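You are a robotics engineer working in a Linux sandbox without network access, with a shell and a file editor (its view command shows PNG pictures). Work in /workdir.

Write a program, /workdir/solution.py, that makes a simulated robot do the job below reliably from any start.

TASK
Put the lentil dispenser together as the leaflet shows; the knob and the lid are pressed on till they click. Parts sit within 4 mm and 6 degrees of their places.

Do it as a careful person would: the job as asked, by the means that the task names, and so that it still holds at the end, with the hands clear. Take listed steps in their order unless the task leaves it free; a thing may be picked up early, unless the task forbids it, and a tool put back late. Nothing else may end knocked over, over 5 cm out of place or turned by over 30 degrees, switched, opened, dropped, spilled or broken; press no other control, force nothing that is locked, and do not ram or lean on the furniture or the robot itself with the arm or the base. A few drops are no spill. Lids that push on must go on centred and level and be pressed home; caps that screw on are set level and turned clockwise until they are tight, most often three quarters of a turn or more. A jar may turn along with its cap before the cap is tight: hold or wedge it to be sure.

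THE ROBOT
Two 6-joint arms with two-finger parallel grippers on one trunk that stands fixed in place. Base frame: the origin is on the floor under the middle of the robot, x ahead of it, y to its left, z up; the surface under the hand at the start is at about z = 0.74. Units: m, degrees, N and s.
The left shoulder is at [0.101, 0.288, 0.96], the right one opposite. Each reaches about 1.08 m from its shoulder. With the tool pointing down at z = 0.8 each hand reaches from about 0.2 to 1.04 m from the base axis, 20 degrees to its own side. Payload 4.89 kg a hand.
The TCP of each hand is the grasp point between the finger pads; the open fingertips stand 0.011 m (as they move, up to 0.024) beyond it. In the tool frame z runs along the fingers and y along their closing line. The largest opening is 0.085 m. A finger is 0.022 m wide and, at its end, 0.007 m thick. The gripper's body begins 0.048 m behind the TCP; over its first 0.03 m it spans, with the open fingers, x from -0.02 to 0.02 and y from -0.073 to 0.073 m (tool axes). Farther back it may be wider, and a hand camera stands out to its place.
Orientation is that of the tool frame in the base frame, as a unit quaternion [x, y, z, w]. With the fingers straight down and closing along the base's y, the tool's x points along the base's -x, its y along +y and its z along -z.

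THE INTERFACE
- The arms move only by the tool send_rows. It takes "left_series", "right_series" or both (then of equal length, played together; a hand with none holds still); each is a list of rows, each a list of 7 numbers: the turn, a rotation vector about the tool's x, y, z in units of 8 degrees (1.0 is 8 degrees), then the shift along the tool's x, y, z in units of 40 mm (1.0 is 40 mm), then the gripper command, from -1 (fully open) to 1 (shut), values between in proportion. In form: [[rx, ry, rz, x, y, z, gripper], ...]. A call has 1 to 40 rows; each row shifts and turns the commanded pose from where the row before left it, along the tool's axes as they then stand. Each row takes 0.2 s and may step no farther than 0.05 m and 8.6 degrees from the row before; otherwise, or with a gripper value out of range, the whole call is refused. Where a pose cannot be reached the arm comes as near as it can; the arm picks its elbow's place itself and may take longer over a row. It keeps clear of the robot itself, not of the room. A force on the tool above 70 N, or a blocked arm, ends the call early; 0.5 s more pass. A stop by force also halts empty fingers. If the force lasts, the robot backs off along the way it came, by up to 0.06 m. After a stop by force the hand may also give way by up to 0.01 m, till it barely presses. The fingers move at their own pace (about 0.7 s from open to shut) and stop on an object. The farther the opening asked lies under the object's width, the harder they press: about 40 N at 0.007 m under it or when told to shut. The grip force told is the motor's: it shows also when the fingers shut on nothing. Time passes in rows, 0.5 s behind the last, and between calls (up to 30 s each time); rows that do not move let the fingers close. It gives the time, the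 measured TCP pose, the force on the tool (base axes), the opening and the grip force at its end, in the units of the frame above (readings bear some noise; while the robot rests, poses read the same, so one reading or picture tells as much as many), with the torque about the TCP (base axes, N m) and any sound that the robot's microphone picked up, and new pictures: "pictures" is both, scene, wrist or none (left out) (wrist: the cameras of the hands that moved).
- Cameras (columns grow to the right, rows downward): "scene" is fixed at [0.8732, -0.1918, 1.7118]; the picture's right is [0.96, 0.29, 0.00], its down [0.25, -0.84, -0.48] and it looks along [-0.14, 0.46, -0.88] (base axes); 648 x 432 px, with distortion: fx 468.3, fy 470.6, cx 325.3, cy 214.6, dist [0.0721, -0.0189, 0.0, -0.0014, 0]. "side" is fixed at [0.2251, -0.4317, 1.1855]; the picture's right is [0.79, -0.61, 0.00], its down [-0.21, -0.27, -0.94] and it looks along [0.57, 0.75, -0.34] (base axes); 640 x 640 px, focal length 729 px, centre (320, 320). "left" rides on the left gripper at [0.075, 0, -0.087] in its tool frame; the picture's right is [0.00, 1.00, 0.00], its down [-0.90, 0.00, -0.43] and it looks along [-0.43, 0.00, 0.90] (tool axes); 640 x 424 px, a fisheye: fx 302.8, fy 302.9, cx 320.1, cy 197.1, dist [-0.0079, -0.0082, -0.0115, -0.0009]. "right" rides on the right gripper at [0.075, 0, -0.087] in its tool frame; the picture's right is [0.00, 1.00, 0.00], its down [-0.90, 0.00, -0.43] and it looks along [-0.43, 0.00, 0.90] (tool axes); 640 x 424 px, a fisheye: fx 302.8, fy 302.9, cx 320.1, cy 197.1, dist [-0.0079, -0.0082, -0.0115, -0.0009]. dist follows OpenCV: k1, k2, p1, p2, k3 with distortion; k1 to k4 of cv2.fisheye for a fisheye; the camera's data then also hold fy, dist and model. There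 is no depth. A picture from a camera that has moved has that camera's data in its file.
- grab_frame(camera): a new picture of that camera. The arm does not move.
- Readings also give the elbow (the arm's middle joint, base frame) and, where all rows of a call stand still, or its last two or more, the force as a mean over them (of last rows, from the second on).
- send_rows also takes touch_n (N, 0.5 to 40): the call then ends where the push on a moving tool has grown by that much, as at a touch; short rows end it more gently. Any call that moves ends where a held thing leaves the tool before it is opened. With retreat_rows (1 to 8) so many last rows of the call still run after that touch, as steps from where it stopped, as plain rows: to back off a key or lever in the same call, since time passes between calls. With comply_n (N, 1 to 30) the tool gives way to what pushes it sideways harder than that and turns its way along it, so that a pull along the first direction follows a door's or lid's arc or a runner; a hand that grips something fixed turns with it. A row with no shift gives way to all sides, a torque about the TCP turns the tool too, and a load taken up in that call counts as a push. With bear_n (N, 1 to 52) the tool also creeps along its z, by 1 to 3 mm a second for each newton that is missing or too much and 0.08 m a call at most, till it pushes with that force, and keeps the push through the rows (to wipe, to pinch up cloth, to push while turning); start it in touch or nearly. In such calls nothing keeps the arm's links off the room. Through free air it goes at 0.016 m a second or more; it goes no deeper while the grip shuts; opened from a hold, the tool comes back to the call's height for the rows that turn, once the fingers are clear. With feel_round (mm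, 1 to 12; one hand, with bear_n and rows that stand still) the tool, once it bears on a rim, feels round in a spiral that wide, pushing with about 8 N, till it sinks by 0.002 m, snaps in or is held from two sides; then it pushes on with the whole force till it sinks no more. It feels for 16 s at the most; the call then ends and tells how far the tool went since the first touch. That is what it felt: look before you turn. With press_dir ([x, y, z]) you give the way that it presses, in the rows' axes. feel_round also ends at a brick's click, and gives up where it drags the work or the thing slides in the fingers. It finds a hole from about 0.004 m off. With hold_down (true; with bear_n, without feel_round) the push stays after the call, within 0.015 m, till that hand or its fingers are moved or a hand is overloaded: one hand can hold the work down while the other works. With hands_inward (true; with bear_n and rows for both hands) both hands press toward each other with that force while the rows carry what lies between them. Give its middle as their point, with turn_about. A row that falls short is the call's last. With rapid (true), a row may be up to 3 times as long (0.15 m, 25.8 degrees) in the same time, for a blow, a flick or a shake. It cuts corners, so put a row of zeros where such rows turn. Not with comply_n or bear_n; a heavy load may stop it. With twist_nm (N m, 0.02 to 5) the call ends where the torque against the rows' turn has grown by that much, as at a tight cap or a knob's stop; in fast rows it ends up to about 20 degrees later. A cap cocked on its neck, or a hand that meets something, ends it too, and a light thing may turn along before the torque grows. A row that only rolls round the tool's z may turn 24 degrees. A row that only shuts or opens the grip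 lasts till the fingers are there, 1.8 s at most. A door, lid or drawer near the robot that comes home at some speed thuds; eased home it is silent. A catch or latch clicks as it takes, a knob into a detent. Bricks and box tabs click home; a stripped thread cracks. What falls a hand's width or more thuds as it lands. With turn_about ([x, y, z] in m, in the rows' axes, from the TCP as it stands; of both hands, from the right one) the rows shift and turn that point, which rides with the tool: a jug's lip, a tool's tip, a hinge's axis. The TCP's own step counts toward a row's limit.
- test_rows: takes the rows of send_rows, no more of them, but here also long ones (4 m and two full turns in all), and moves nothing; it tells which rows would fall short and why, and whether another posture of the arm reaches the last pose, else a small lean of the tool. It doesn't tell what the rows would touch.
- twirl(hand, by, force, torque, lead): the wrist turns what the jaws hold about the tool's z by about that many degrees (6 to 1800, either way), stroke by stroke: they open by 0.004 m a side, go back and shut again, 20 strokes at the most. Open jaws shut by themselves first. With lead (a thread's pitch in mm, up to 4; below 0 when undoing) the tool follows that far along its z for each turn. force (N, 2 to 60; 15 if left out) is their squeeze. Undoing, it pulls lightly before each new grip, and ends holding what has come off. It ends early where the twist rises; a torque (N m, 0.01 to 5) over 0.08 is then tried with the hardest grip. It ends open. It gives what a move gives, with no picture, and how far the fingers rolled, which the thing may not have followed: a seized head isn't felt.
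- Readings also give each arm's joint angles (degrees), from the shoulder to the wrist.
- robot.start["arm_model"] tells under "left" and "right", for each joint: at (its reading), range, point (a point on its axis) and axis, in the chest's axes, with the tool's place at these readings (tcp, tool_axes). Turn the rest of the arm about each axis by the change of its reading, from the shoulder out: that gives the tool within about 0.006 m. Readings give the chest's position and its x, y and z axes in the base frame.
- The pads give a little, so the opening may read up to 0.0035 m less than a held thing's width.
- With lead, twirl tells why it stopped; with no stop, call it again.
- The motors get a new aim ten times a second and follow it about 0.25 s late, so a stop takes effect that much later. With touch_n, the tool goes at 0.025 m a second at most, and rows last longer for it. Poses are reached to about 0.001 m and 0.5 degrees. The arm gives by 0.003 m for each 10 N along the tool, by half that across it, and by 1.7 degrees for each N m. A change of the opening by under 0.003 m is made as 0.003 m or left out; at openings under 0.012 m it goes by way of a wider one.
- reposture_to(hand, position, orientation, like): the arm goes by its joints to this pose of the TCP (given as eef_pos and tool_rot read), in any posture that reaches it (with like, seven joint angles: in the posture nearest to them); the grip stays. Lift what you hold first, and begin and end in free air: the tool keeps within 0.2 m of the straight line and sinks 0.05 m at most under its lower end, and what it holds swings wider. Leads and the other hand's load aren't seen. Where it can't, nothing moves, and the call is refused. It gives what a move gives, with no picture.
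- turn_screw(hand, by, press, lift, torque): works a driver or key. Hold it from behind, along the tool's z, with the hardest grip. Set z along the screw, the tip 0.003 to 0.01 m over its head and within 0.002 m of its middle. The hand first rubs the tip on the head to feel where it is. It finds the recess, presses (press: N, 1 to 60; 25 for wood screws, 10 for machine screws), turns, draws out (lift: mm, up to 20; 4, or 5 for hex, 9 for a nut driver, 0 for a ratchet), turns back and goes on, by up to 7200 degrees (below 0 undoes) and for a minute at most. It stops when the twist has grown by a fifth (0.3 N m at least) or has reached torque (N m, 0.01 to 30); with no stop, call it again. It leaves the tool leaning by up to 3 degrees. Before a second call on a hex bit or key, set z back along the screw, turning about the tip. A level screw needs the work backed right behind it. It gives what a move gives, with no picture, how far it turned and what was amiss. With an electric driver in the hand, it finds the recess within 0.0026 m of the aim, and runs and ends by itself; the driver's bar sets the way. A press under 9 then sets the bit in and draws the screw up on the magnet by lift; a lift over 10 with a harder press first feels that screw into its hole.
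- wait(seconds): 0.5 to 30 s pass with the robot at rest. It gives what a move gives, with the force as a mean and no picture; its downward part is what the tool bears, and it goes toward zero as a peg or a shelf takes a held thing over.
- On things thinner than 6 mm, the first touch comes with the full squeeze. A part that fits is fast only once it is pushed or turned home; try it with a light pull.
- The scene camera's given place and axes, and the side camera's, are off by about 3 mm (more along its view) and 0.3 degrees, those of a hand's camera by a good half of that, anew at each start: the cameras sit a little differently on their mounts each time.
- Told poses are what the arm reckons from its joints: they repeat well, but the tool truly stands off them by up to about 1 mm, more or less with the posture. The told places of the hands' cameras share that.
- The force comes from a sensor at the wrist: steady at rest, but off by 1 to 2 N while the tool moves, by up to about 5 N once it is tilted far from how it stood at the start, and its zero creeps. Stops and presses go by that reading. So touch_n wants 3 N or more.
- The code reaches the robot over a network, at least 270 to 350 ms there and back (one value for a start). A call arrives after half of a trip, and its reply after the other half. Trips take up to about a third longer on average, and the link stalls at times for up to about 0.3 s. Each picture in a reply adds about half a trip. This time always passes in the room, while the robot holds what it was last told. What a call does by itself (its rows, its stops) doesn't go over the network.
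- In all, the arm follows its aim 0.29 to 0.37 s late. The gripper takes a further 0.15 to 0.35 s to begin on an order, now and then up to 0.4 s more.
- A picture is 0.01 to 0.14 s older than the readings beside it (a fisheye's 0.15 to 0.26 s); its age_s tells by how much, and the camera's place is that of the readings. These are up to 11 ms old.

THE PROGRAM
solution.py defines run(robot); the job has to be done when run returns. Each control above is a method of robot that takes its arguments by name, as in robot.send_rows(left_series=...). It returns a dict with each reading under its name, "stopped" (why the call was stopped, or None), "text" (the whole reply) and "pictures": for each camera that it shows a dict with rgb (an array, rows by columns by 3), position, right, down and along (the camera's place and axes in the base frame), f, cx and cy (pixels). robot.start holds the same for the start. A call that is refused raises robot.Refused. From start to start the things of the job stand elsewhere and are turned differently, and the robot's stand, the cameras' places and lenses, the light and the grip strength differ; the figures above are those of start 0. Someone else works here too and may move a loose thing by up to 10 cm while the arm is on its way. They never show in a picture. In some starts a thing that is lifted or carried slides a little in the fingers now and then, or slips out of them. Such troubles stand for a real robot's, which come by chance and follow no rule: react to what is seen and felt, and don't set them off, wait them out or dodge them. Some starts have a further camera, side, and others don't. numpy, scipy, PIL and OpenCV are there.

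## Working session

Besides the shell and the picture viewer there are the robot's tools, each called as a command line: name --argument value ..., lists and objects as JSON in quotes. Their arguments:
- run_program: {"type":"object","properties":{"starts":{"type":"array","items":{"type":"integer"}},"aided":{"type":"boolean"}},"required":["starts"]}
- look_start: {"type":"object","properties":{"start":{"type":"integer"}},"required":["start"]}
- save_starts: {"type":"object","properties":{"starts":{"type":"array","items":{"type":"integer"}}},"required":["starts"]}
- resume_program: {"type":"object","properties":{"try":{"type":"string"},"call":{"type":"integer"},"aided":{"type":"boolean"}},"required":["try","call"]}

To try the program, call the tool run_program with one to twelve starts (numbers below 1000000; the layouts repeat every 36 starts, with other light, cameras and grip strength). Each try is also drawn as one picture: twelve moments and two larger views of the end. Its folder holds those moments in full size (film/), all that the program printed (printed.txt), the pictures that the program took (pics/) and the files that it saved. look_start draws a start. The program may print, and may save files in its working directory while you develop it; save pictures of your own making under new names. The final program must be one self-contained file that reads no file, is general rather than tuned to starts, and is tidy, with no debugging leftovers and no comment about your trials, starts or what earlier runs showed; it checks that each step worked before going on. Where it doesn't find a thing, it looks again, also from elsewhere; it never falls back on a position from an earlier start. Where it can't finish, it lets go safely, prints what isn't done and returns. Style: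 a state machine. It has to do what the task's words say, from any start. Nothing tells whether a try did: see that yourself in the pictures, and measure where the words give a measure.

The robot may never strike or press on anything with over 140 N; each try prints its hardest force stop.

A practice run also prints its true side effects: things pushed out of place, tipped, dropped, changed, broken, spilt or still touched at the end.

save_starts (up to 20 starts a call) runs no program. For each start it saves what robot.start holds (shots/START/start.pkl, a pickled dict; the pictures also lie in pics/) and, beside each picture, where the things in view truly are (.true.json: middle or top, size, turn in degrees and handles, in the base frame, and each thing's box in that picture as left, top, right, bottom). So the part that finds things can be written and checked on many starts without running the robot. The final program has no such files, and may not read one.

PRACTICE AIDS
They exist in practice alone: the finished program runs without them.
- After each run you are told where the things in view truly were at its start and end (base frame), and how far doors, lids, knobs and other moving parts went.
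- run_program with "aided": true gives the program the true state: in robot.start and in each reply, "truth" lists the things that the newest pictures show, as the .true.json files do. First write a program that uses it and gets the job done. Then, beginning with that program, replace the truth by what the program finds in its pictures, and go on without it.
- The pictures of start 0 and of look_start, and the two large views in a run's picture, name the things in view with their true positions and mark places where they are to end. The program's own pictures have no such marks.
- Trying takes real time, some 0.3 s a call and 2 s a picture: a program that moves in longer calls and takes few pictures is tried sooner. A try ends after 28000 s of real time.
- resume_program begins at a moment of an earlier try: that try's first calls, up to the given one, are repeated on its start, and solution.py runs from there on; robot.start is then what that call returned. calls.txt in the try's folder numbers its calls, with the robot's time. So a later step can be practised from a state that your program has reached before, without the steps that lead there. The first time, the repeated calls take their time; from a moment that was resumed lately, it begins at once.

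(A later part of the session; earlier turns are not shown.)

View /workdir/tmp/a.png

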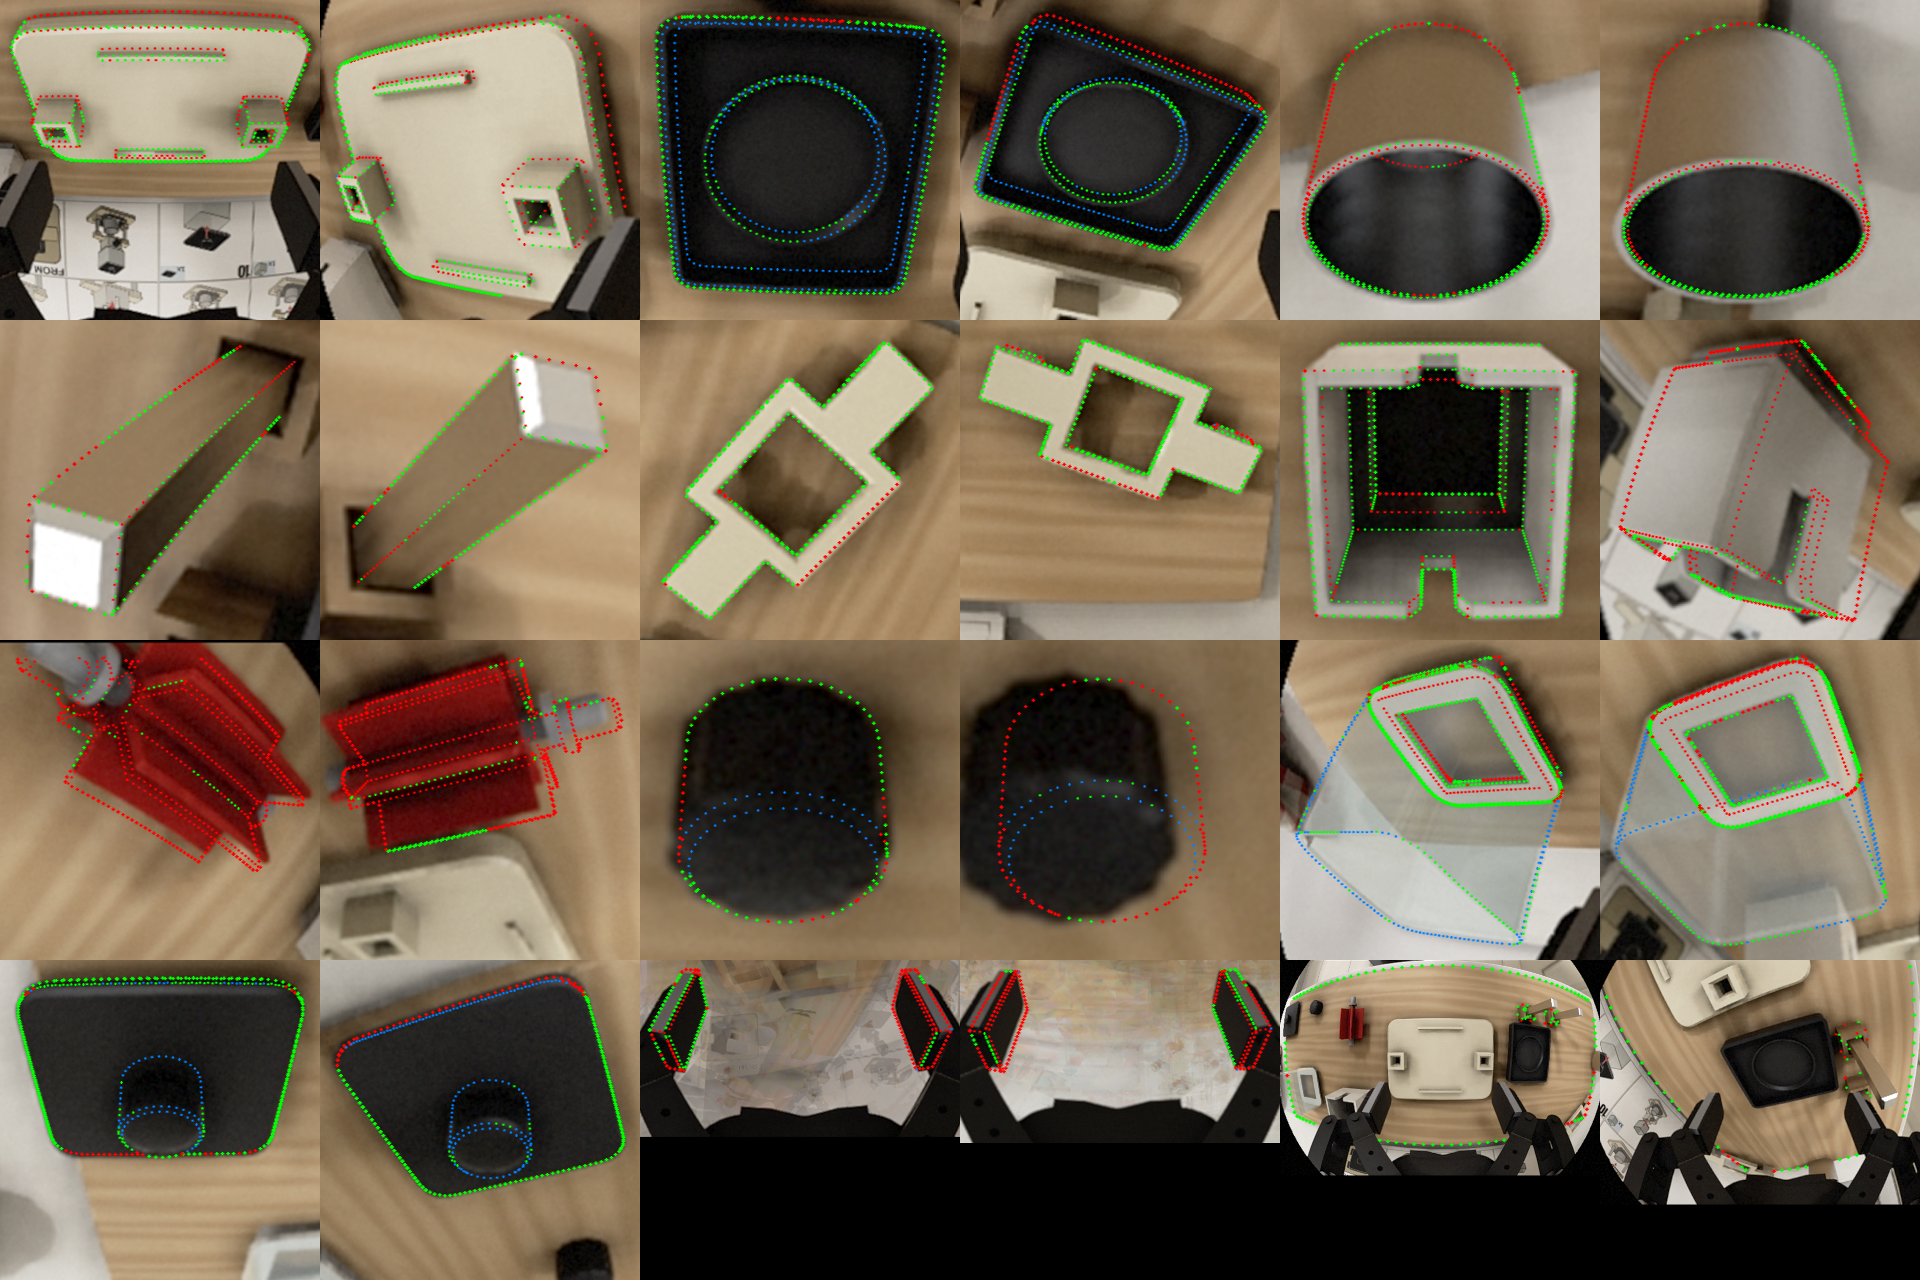

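```bash
cd /workdir && wc -l src/*.py dev/*.py && cat build.sh && cat src/a_base.py src/b_shapes.py
```

```text
   99 src/a_base.py
  316 src/b_shapes.py
  149 src/c_arm.py
  344 src/d_vision.py
   43 src/e_world.py
  101 dev/caldims.py
  109 dev/caldims2.py
   32 dev/cam.py
   22 dev/data.py
   17 dev/e1.py
   28 dev/e2.py
   48 dev/e3.py
   38 dev/e4.py
   37 dev/e5.py
   15 dev/e6.py
   18 dev/e7.py
   16 dev/e8.py
   30 dev/g1.py
   13 dev/kin0.py
   45 dev/lib0.py
  116 dev/shapes_param.py
   13 dev/sheet.py
 1649 total
#!/bin/bash
# usage: build.sh [extra dev file appended]
cd /workdir; cat src/*.py > tmp/prog.py; cat tmp/prog.py "$@" > solution.py; python3 -m py_compile solution.py && wc -l solution.py
"""Assembles the lentil dispenser in the order of its leaflet.

The parts are found by matching their 3-D shapes to the hand cameras' pictures.
Grasps and paths are planned against those shapes, and a state machine takes
each part through look, grasp, carry, seat and check.
"""
from dataclasses import dataclass, field
from functools import cached_property, lru_cache
from itertools import product

import cv2
import numpy as np
from scipy.spatial.transform import Rotation

MM = 0.001
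X, Y, Z = np.eye(3)


# ---------------------------------------------------------------- geometry

def dot(a, b):
    return np.einsum('...i,...i->...', a, b)


def norm(v):
    return np.sqrt(dot(v, v))


def unit(v):
    return v / np.maximum(norm(v), 1e-12)[..., None]


def pose(position=(0, 0, 0), rotation=np.eye(3)):
    T = np.eye(4)
    T[:3, :3], T[:3, 3] = rotation, position
    return T


def shift(x=0.0, y=0.0, z=0.0):
    return pose((x, y, z))


def turn(axis, degrees):
    return pose(rotation=Rotation.from_rotvec(np.radians(degrees) * unit(np.asarray(axis, float))).as_matrix())


def inverse(T):
    return pose(-T[:3, :3].T @ T[:3, 3], T[:3, :3].T)


def apply(T, points):
    return np.asarray(points) @ T[:3, :3].T + T[:3, 3]


def moved(T, step):
    """T shifted by a step given in the base frame."""
    return pose(T[:3, 3] + step, T[:3, :3])


def twisted(T, twist):
    """T shifted and turned along its own axes; twist is (x, y, z, rx, ry, rz) in m and rad."""
    return T @ pose(twist[:3], Rotation.from_rotvec(twist[3:]).as_matrix())


def twist_between(A, B):
    D = inverse(A) @ B
    return np.r_[D[:3, 3], Rotation.from_matrix(D[:3, :3]).as_rotvec()]


def distance(A, B):
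    return float(norm(A[:3, 3] - B[:3, 3]))


def angle(A, B):
    return float(np.degrees(norm(twist_between(A, B)[3:])))


def angle_between(a, b):
    return float(np.degrees(np.arccos(np.clip(unit(a) @ unit(b), -1, 1))))


def heading(v):
    return float(np.degrees(np.arctan2(v[1], v[0])))


def align(a, b):
    """The least turn that takes direction a to direction b."""
    axis = np.cross(a, b)
    return turn(axis if norm(axis) > 1e-9 else np.cross(a, [0.6, 0.64, 0.48]), angle_between(a, b))


def spread(x, y, z, rx, ry, rz):
    """Standard deviations of a pose, from mm and degrees."""
    return np.r_[np.array([x, y, z]) * MM, np.radians([rx, ry, rz])]



def wrapped(degrees):
    return (degrees + 180) % 360 - 180


# ------------------------------------------------- shapes (sizes are in mm)

def rect(width, depth, z, radius=0.0, x=0.0, y=0.0):
    """A ring of points round a rectangle, counter-clockwise, its corners rounded if asked."""
    points = []
    for k, (sx, sy) in enumerate(((1, 1), (-1, 1), (-1, -1), (1, -1))):
        for a in np.radians(90 * k + np.linspace(0, 90, 5)) if radius else [0.0]:
            points.append((x + sx * (width / 2 - radius) + radius * np.cos(a),
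                           y + sy * (depth / 2 - radius) + radius * np.sin(a), z))
    return np.array(points)


def squares(*levels, x=0.0):
    return [rect(width, width, z, x=x) for width, z in levels]


def circles(*levels, count=32):
    a = np.arange(count) * 2 * np.pi / count
    return [np.c_[r * np.cos(a), r * np.sin(a), np.full(count, z)] for r, z in levels]


def doubled(half):
    """A ring from one half of it."""
    return np.vstack([half, np.multiply(half, (-1, -1, 1))])


def solid(*rings):
    """The skin through these rings, closed at both ends."""
    first, last = (np.tile(ring.mean(0), (len(ring), 1)) for ring in (rings[0], rings[-1]))
    return [first, *rings, last]


def tube(*rings):
    return [*rings, rings[0]]


class Mesh:
    """Faces and edges of skins, each a list of rings that runs up the outside and down the inside."""

    def __init__(self, skins, clear=()):
        quads, edges, beside = [], [], []
        for index, skin in enumerate([*skins, *clear]):
            a = np.array(skin) * MM
            b = np.roll(a, -1, axis=1)
            quad = np.stack([a[:-1], b[:-1], b[1:], a[1:]], axis=2)
            normal = unit(np.cross(quad[:, :, 2] - quad[:, :, 0], quad[:, :, 3] - quad[:, :, 1]) * 1e6)
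            for i in range(0 if np.allclose(a[0], a[-1]) else 1, len(a) - 1):
                edges.append(np.stack([a[i], b[i]], axis=1))
                beside.append(np.stack([normal[i - 1], normal[i]], axis=1))
            edges.append(np.stack([a[:-1], a[1:]], axis=2).reshape(-1, 2, 3))
            beside.append(np.stack([np.roll(normal, 1, axis=1), normal], axis=2).reshape(-1, 2, 3))
            if index < len(skins):
                quads.append(quad.reshape(-1, 4, 3))
        quads, edges, beside = np.vstack(quads), np.vstack(edges), np.vstack(beside)
        triangles = np.vstack([quads[:, [0, 1, 2]], quads[:, [0, 2, 3]]])
        area = norm(np.cross(triangles[:, 1] - triangles[:, 0], triangles[:, 2] - triangles[:, 0]))
        self.triangles = triangles[area > 1e-10]
        real = (norm(edges[:, 1] - edges[:, 0]) > 0.8 * MM) & (norm(beside).min(1) > 0.5)
        self.edges, self.beside = edges[real], beside[real]
        self.crease = dot(self.beside[:, 0], self.beside[:, 1]) < 0.88
        self.corners = np.unique(self.edges.reshape(-1, 3), axis=0)
        self.centre = (self.corners.min(0) + self.corners.max(0)) / 2
        self.radius = norm(self.corners - self.centre).max()

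    def depth(self, eye, points):
        """For the ray from the eye to each point, the share of it that lies before the first face."""
        a, b, c = np.moveaxis(self.triangles - eye, 1, 0)
        duals = np.stack([np.cross(b, c), np.cross(c, a), np.cross(a, b)])
        volume = dot(a, duals[0])
        facing = volume < -1e-13
        duals = (duals[:, facing] / volume[facing, None]).astype(np.float32)
        u, v, w = (points - eye).astype(np.float32) @ duals.transpose(0, 2, 1)
        return 1 / np.where((u >= 0) & (v >= 0) & (w >= 0), u + v + w, 0).max(1, initial=1e-9)

    def hides(self, eye, points):
        return (1 - self.depth(eye, points)) * norm(points - eye) > 0.4 * MM

    def contour(self, eye, step):
        """Points, a step apart, and directions of the edges that show from the eye."""
        facing = dot(self.beside, (eye - self.edges[:, 0])[:, None]) > 0
        edges = self.edges[(facing[:, 0] != facing[:, 1]) | (self.crease & facing[:, 0])]
        along = edges[:, 1] - edges[:, 0]
        ends = np.cumsum(norm(along))
        marks = np.arange(step / 2, ends[-1], step)
        k = np.searchsorted(ends, marks)
        directions = unit(along[k])
        points = edges[k, 1] - directions * (ends[k] - marks)[:, None]
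        shown = ~self.hides(eye, points)
        return points[shown], directions[shown]


class Blocks:
    """Boxes with rounded upright edges: the stand-ins for things when room is checked."""

    def __init__(self, frames, sizes):
        self.frames, self.sizes = np.reshape(frames, (-1, 4, 4)), np.reshape(sizes, (-1, 4))

    def __add__(self, other):
        return Blocks(np.vstack([self.frames, other.frames]), np.vstack([self.sizes, other.sizes]))

    def at(self, T):
        return Blocks(T @ self.frames, self.sizes)

    def grown(self, by):
        return Blocks(self.frames, self.sizes + by)

    def gaps(self, points, which=slice(None)):
        """The distance from each block to each point, below zero inside."""
        frames, sizes = self.frames[which], self.sizes[which, None]
        q = np.abs((points - frames[:, None, :3, 3]) @ frames[:, :3, :3]) - sizes[..., :3]
        rounding = sizes[..., 3]
        return outside(outside(q[..., 0] + rounding, q[..., 1] + rounding) - rounding, q[..., 2])

    def room(self, points, enough=0.03):
        """The least distance to any of the points, up to what is enough."""
        low, high = points.min(0), points.max(0)
        near = self.gaps((low + high)[None] / 2)[:, 0] < norm(high - low) / 2 + enough
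        return float(self.gaps(points, near).min(initial=enough))

    def surface(self, step):
        """Points all over the blocks, about a step apart."""
        clouds = []
        for frame, size in zip(self.frames, self.sizes):
            half, rounding = size[:3], size[3]
            grid = np.stack(np.meshgrid(*(np.linspace(-h, h, int(2 * h / step) + 2) for h in half)), -1)
            points = grid[(np.abs(grid) > half - 1e-9).any(-1)]
            core = np.clip(points[:, :2], rounding - half[:2], half[:2] - rounding)
            rim = points[:, :2] - core
            points[:, :2] = core + unit(rim) * np.minimum(norm(rim), rounding)[:, None]
            clouds.append(apply(frame, points))
        return np.vstack(clouds)

    def mesh(self):
        return Mesh([solid(*(apply(frame, rect(2 * x, 2 * y, z)) / MM for z in (-h, h)))
                     for frame, (x, y, h, _) in zip(self.frames, self.sizes)])


def outside(a, b):
    return np.hypot(np.maximum(a, 0), np.maximum(b, 0)) + np.minimum(np.maximum(a, b), 0)


def block(width, depth, low, high, radius=0.0, x=0.0, y=0.0):
    return Blocks(shift(x * MM, y * MM, (low + high) / 2 * MM),
                  np.array([width / 2, depth / 2, (high - low) / 2, radius]) * MM)


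def drum(radius, low, high):
    return block(2 * radius, 2 * radius, low, high, radius)


def pair(blocks):
    return blocks + blocks.at(turn(Z, 180))


def spins(count):
    return np.array([turn(Z, 360 * k / count) for k in range(count)])


@dataclass
class Pinch:
    """A way to hold a part: the point between the pads, their line, and how far the tips reach past it."""
    point: tuple
    line: np.ndarray
    width: float
    depths: tuple
    cost: float = 0.0


@dataclass
class Shape:
    mesh: Mesh
    blocks: Blocks
    tone: str
    ups: tuple                  # the directions in the part that can point up when it rests
    turns: np.ndarray           # the motions that leave it looking the same
    pinches: tuple
    round_grip: bool = False    # whether its pinches work from any side

    def __post_init__(self):
        self.points = self.blocks.surface(8 * MM)

    def resting(self, up):
        """Its pose on the plane z = 0 with this direction up, its middle over the origin."""
        T = align(up, Z)
        x, y, _ = apply(T, self.mesh.centre)
        return shift(-x, -y, -apply(T, self.mesh.corners)[:, 2].min()) @ T


def foot_shape():
    skins = [solid(rect(152, 116, 0, 14), rect(152, 116, 11, 14), rect(150, 114, 12, 13))]
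    for side in (1, -1):
        skins.append(solid(*squares((22, 12), (22, 32), (14.6, 32), (10.8, 29.3), (10.8, 14), x=58 * side)))
        skins.append(solid(rect(60, 2.5, 12, y=43.7 * side), rect(60, 2.5, 15, y=43.7 * side)))
    blocks = block(152, 116, 0, 12, 14) + pair(block(22, 22, 12, 32, x=58) + block(60, 2.5, 12, 15, y=43.7))
    return Shape(Mesh(skins), blocks, 'pale', (Z,), spins(2), (Pinch((58, 0, 26), X, 22, (10,)),))


def tray_shape():
    dish = solid(rect(91, 78.6, 0, 6), rect(92, 80, 13, 6), rect(86, 74, 13, 3), rect(85, 73, 2.6, 3))
    ring = tube(*circles((28.5, 2.6), (28.5, 6.6), (27.8, 6.6), (26, 2.6)))
    return Shape(Mesh([dish, ring]), block(92, 80, 0, 13, 6), 'dark', (Z, -Z), spins(2),
                 (Pinch((0, 0, 9), Y, 80, (3.5, 0)),))


def cup_shape():
    mesh = Mesh([solid(*circles((23.4, 0), (27, 42), (25, 42), (21.6, 2)))])
    return Shape(mesh, drum(25.2, 0, 21) + drum(27, 21, 42), 'steel', (Z, -Z, X - 0.086 * Z), spins(24),
                 (Pinch((0, 0, 36), Y, 54, (12, 6)), Pinch((0, 0, 24), Y, 54, (10,), 2.0)), True)


def post_shape():
    mesh = Mesh([solid(*squares((7.6, 0), (10, 1.2), (10, 82.8), (7.6, 84)))])
    turns = np.vstack([spins(4), spins(4) @ shift(z=84 * MM) @ turn(X, 180)])
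    return Shape(mesh, block(10, 10, 0, 84), 'steel', (Z, X), turns,
                 (Pinch((0, 0, 68), Y, 10, (12,)), Pinch((0, 0, 58), Y, 10, (3, -1.5), 1.0)))


def bridge_shape():
    def outline(z):
        return doubled([(x, y, z) for x, y in ((31.6, -31.6), (31.6, -12.6), (70, -12.6),
                                               (70, 12.6), (31.6, 12.6), (31.6, 31.6))])

    def window(width, z):
        return doubled([(width / 2, y, z) for y in (-width / 2, -12, -11, 11, 12, width / 2)])

    skins = [tube(outline(14), outline(20), window(48, 20), window(45.2, 18.5), window(45.2, 14))]
    for side in (1, -1):
        skins.append(solid(*squares((10.8, 13.9), (10.8, 2.7), (14.6, 0), (22, 0), (22, 14), x=58 * side)))
    blocks = block(63.3, 63.3, 14, 20) + block(140, 25.2, 14, 20) + pair(block(22, 22, 0, 14, x=58))
    return Shape(Mesh(skins), blocks, 'pale', (Z, -Z, Y + 0.9 * Z), spins(2),
                 (Pinch((0, 0, 17), Y, 63.3, (8, 4)), Pinch((0, 27, 17), X, 63.3, (7, 3, 0), 1.5),
                  Pinch((46, 0, 17), Y, 25.2, (8, 4), 1.5)))


def housing_shape():
    def wall(width, z=None):
        slotted = ((-width / 2, 62), (-7.35, 62), (-4.42, 57), (-4.4, 34.8),
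                   (4.4, 34.8), (4.42, 57), (7.35, 62), (width / 2, 62))
        return doubled([(x, -width / 2, top if z is None else z) for x, top in slotted])

    mesh = Mesh([tube(wall(40, 0), wall(44.6, 2.5), wall(44.6, 12), wall(56, 12), wall(56),
                      wall(50), wall(50, 14), wall(38, 14), wall(38, 0))])
    return Shape(mesh, block(44.6, 44.6, 0, 12) + block(56, 56, 12, 62), 'steel', (Z, -Z, X, Y), spins(2),
                 (Pinch((0, 0, 48), X, 56, (12,)), Pinch((0, 0, 48), Y, 56, (12,), 0.3),
                  Pinch((0, 0, 34), X, 56, (4, -8), 1.0), Pinch((0, 0, 34), Y, 56, (4, -8), 1.3)))


def wheel_shape():
    def star(z):
        paddle = np.array([(6.7, -1.15, z), (20.8, -1.15, z), (20.8, 1.15, z), (6.7, 1.15, z)])
        return np.vstack([apply(T, paddle) for T in spins(6)])

    axle = circles((3, -38), (4, -37), (4, 23), (7.3, 23), (7.3, 25.8), (4, 25.8), (4, 37), (3, 38), count=16)
    return Shape(Mesh([solid(star(-29.1), star(16.6)), solid(*axle)]), drum(19, -29, 17) + drum(4, -38, 38),
                 'red', (Y,), spins(6), (Pinch((0, 0, 0), Z, 76, (9,)),))


def knob_shape():
    mesh = Mesh([solid(*circles((4.2, 14), (4.2, 2), (5.5, 0), (13.4, 0), (13.4, 19.2), (12.6, 20), count=24))])
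    return Shape(mesh, drum(14, 0, 20), 'dark', (Z, -Z, X), spins(24),
                 (Pinch((0, 0, 14), Y, 27.5, (5, 2)), Pinch((0, 0, 10), Y, 27.5, (5, 2), 1.0)), True)


def canister_shape():
    base = tube(rect(67.5, 67.5, 0, 6), rect(67.5, 67.5, 8, 6), rect(72, 72, 8, 8), rect(72, 72, 11.2, 8),
                *(rect(width, width, z, 0.01) for width, z in ((48, 11.2), (48, 8), (57, 8), (61, 0))))
    walls = tube(rect(76, 76, 11.2, 10), rect(76, 76, 76, 10), rect(72, 72, 76, 8), rect(72, 72, 11.2, 8))
    return Shape(Mesh([base], [walls]), block(67.5, 67.5, 0, 8, 6) + block(76, 76, 8, 76, 10), 'clear',
                 (Z, -Z, X), spins(4), (Pinch((0, 0, 62), Y, 76, (10,)), Pinch((0, 0, 40), Y, 76, (-12,), 1.0)))


def lid_shape():
    plate = solid(rect(67, 67, 0, 6), rect(71, 71, 2, 7), rect(71, 71, 6, 7), rect(77, 77, 6, 9), rect(77, 77, 9, 9))
    handle = solid(*circles((12, 9), (12, 26), (11, 27), count=24))
    return Shape(Mesh([plate, handle]), block(71, 71, 0, 6, 7) + block(77, 77, 6, 9, 9) + drum(12, 9, 27), 'dark',
                 (Z, -Z), spins(4), (Pinch((0, 0, 21), Y, 24, (8, 5, 2)),), True)


SHAPES = dict(foot=foot_shape(), tray=tray_shape(), cup=cup_shape(), post=post_shape(), bridge=bridge_shape(),
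              housing=housing_shape(), wheel=wheel_shape(), knob=knob_shape(), canister=canister_shape(),
              lid=lid_shape())

OPEN = 85 * MM


def finger_swing(gap):
    """The angle of the parallel links that carry a finger."""
    return np.degrees(np.arcsin((gap / MM / 2 - 5) / 57.15))


def tip_reach(gap):
    """How far the fingertips stand beyond the TCP: they swing forward as they close."""
    return (57.15 * np.cos(np.radians(finger_swing(gap))) - 32.1) * MM


@lru_cache(maxsize=None)
def gripper(gap_mm):
    """The gripper at this opening, in the tool frame: its blocks, points all over it, and its mesh."""
    h, e, swing = gap_mm / 2, tip_reach(gap_mm * MM) / MM, turn(X, -finger_swing(gap_mm * MM))
    pads = pair(block(22, 8, e - 38, e, y=h + 4))
    links = pair(block(16, 13, e - 50, e - 18, y=h + 8.5) + block(26, 28, e - 60, e - 42, y=h + 17)
                 + block(39, 13, -6, 63).at(shift(0, 12.7 * MM, -79 * MM) @ swing)
                 + block(28, 13, -12, 63).at(shift(0, 30.6 * MM, -86 * MM) @ swing))
    palm = block(40, 76, -95, -55) + drum(38, -142, -65)
    drive = pair(block(28, 36, -100, -70, y=55))
    camera = block(46, 44, -124, -76, x=81) + block(30, 30, -142, -110, x=50) + block(30, 30, -155, -125, x=-50)
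    wrist = drum(45, -300, -142)
    points = np.vstack([pads.surface(4 * MM), links.surface(8 * MM), (palm + drive + camera).surface(12 * MM),
                        wrist.surface(25 * MM)])
    return pads + links + palm + drive + camera + wrist, points, (pads + links + palm + drive).mesh()


def gripper_at(gap):
    return gripper(int(round(gap / MM)))
```

```bash
cd /workdir && cat src/c_arm.py src/e_world.py
```

```text
# -------------------------------------------------------------------- arms

DOWN = pose(rotation=np.diag([-1.0, 1.0, -1.0]))
UPPER_ARM, FOREARM = 0.425, 0.392


class Trouble(Exception):
    """A step did not come off; the text says what was seen or felt."""


class Dropped(Trouble):
    pass


def tool_pose(position, yaw, lean=0.0):
    """The tool pointing down, its camera looking toward the heading yaw, its tip leaning on that way."""
    return pose(position) @ turn(Z, yaw) @ turn(Y, -lean) @ DOWN


def between(A, B, shares, laps=0):
    """Tool poses on the straight way from A to B, with lean and yaw changing evenly."""
    leans, yaws = [], []
    for T in (A, B):
        lean = align(-Z, T[:3, 2])
        leans.append(Rotation.from_matrix(lean[:3, :3]).as_rotvec())
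        yaws.append(heading((lean.T @ T @ DOWN)[:3, 0]))
    s = np.asarray(shares)[:, None]
    yaw = yaws[0] + s * (wrapped(yaws[1] - yaws[0]) + 360 * laps)
    rotations = Rotation.from_rotvec((1 - s) * leans[0] + s * leans[1]) * Rotation.from_rotvec(np.radians(yaw) * Z)
    poses = np.tile(np.eye(4), (len(s), 1, 1))
    poses[:, :3, :3] = rotations.as_matrix() @ DOWN[:3, :3]
    poses[:, :3, 3] = (1 - s) * A[:3, 3] + s * B[:3, 3]
    return poses


def strides(A, B, step, degrees, laps=0):
    """How many strides of at most this length and turn the way from A to B takes."""
    way = between(A, B, np.linspace(0, 1, 9), laps)
    turned = 8 * max(angle(a, b) for a, b in zip(way, way[1:]))
    return max(distance(A, B) / step, turned / degrees)


def line(A, B, step, degrees=5.0, laps=0):
    count = max(1, int(np.ceil(strides(A, B, step, degrees, laps))))
    return between(A, B, np.arange(1, count + 1) / count, laps)


def glide(A, B, step=0.04, laps=0):
    """Poses for the rows from A to B, starting and ending gently so that corners are not cut."""
    needed = strides(A, B, step, 8.0, laps)
    for count in range(1, 200):
        paces = np.minimum(1, 0.35 * np.minimum(np.arange(count) + 1, count - np.arange(count)))
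        if paces.sum() >= needed:
            return between(A, B, np.cumsum(paces) / paces.sum(), laps)


@dataclass
class Posture:
    """What an arm needs for a batch of tool poses."""
    slack: np.ndarray           # reach to spare in m, below zero out of reach or beyond a joint's range
    roll: np.ndarray            # the last joint's angle
    knuckles: np.ndarray        # the middles of the wrist joints and of the forearm


class Arm:
    def __init__(self, robot, side):
        self.robot, self.side = robot, side
        self.sign = 1 if side == 'left' else -1
        self.base = np.array([0.06, 0.42 * self.sign, 0.96])
        self.rest = tool_pose((0.5, 0.6 if side == 'left' else -0.3, 1.05), 0)
        self.mount = np.zeros(6)        # how the camera sits off its told place
        self.held = None
        self.read(robot.start)
        self.aim, self.opening = self.tool, OPEN

    def read(self, reply):
        def reading(name):
            return reply.get(f'{self.side}_{name}')

        self.tool = pose(reading('eef_pos'), Rotation.from_quat(reading('tool_rot')).as_matrix())
        self.gap = reading('finger_gap')
        mean = reading('mean force')
        self.force = np.array(reading('contact_force') if mean is None else mean, float)

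    def posture(self, tools):
        """Inverse kinematics with the elbow up."""
        tools = np.reshape(tools, (-1, 4, 4))
        x, z = tools[:, :3, 0], tools[:, :3, 2]
        wrist = tools[:, :3, 3] - 0.242 * z
        reach = wrist - self.base
        pan = np.arctan2(reach[:, 1], reach[:, 0]) + self.sign * np.arcsin(0.134 / np.maximum(norm(reach[:, :2]), 0.2))
        ahead = np.c_[np.cos(pan), np.sin(pan), np.zeros_like(pan)]
        across = np.cross(Z, ahead)
        link = unit(np.cross(z, across))
        inner = wrist - 0.1 * link
        span = np.hypot(dot(inner - self.base, ahead), inner[:, 2] - self.base[2])
        roll = np.degrees(np.arctan2(dot(np.cross(-link, x), z), dot(-link, x)))
        fine = (np.abs(roll) < 170) & (np.abs(dot(z, across)) < 0.85) & (z[:, 2] < 0.05) & (span > 0.25)
        slack = np.where(fine, UPPER_ARM + FOREARM - 0.008 - span, -1.0)
        forearm = inner + self.sign * 0.134 * across
        return Posture(slack, roll, np.stack([wrist, inner, forearm], axis=1))

    def rows(self, poses):
        rows, last = [], self.aim
        for T in poses:
            twist = twist_between(last, T)
            rows.append([*(np.degrees(twist[3:]) / 8), *(twist[:3] / 0.04), 1 - 2 * self.opening / OPEN])
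            last = T
        return np.clip(rows, -4, 4).tolist()

    def note(self, reply, poses, free):
        """Takes in a reply and keeps the commanded pose in step with the robot's."""
        self.read(reply)
        self.aim = poses[-1]
        if reply['stopped'] or free and (distance(self.aim, self.tool) > 3 * MM or angle(self.aim, self.tool) > 1.5):
            self.aim = self.tool
        elif free:
            self.aim = twisted(self.aim, 0.4 * twist_between(self.aim, self.tool))

    def follow(self, poses, free=True, **options):
        """Goes through the poses, a row each; tells whether a touch ended the way."""
        for first in range(0, len(poses), 40):
            last = first + 40 >= len(poses)
            reply = send({self: poses[first:first + 40]}, free and last, **options)
            if reply['stopped']:
                return True
        return False

    def set_gap(self, opening, rows=2):
        self.opening = float(np.clip(opening, 0, OPEN))
        self.follow([self.aim] * rows, free=False)


def send(ways, free, **options):
    """One call of send_rows for the given arms' poses; raises where it ends other than by a sought touch."""
    robot = next(iter(ways)).robot
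    reply = robot.send_rows(**{f'{arm.side}_series': arm.rows(poses) for arm, poses in ways.items()}, **options)
    for arm, poses in ways.items():
        arm.note(reply, poses, free)
        arm.clicked = 'heard:' in reply['text'] and any(word in reply['text'].split('heard:')[1].split('\n')[0]
                                                        for word in ('snap', 'click'))
    why = reply['stopped']
    if why and 'left the tool' in why:
        raise Dropped('the part left the fingers')
    if why and not ('as was asked' in why or 'feel_round' in options):
        raise Trouble(f'the arm was stopped: {why}')
    return reply


# ------------------------------------------------------ the room and its things

def clearance(arm, tool, gap, obstacles, load=None):
    """The room that the hand at this pose and opening, its wrist and its load's points have."""
    points = gripper_at(gap)[1]
    points = apply(tool, points if load is None else np.vstack([points, load]))
    return min(obstacles.room(points), obstacles.room(arm.posture(tool).knuckles[0], 0.1) - 0.065)


def route(arm, start, goal, gap, obstacles, load=None):
    """The legs (from, to, laps of yaw) of the lowest clear way between two tool poses, or None."""
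    at_ends = [clearance(arm, T, gap, obstacles, load) - MM for T in (start, goal)]
    rolls = arm.posture([start, goal]).roll

    def clear(leg):
        poses = line(*leg[:2], 15 * MM, laps=leg[2])
        posture = arm.posture([leg[0], *poses])
        if posture.slack[1:].min() < -4 * MM or np.abs(np.diff(posture.roll)).max() > 90:
            return False
        for T in poses[np.argsort(np.arange(len(poses)) % 4, kind='stable')]:
            wanted = min(15 * MM, *(room + 0.15 * max(0.0, distance(T, end) - 0.04) if room > 0
                                    else room for room, end in zip(at_ends, (start, goal))))
            if clearance(arm, T, gap, obstacles, load) < wanted:
                return False
        return True

    def via(T, height, pull):
        inward = unit((arm.base - T[:3, 3]) * (1, 1, 0))
        return moved(T, Z * max(0.0, height - T[2, 3]) + inward * pull)

    lowest = min(start[2, 3], goal[2, 3])
    for rise, pulls in sorted(product(np.arange(0, 0.4, 0.03), product((0, 0.04, 0.15), repeat=2)),
                              key=lambda option: option[0] + 2 * sum(option[1])):
        a, b = via(start, lowest + rise, pulls[0]), via(goal, lowest + rise, pulls[1])
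        laps = (0, -1, 1) if abs(rolls[0] - rolls[1]) > 90 else (0,)
        across = next((leg for leg in ((a, b, k) for k in laps) if clear(leg)), None)
        if across:
            ends = [leg for leg in ((start, a, 0), (b, goal, 0)) if distance(*leg[:2]) > 0]
            if all(map(clear, ends)):
                return [leg for leg in ((start, a, 0), across, (b, goal, 0)) if leg is across or distance(*leg[:2]) > 0]
    return None
```

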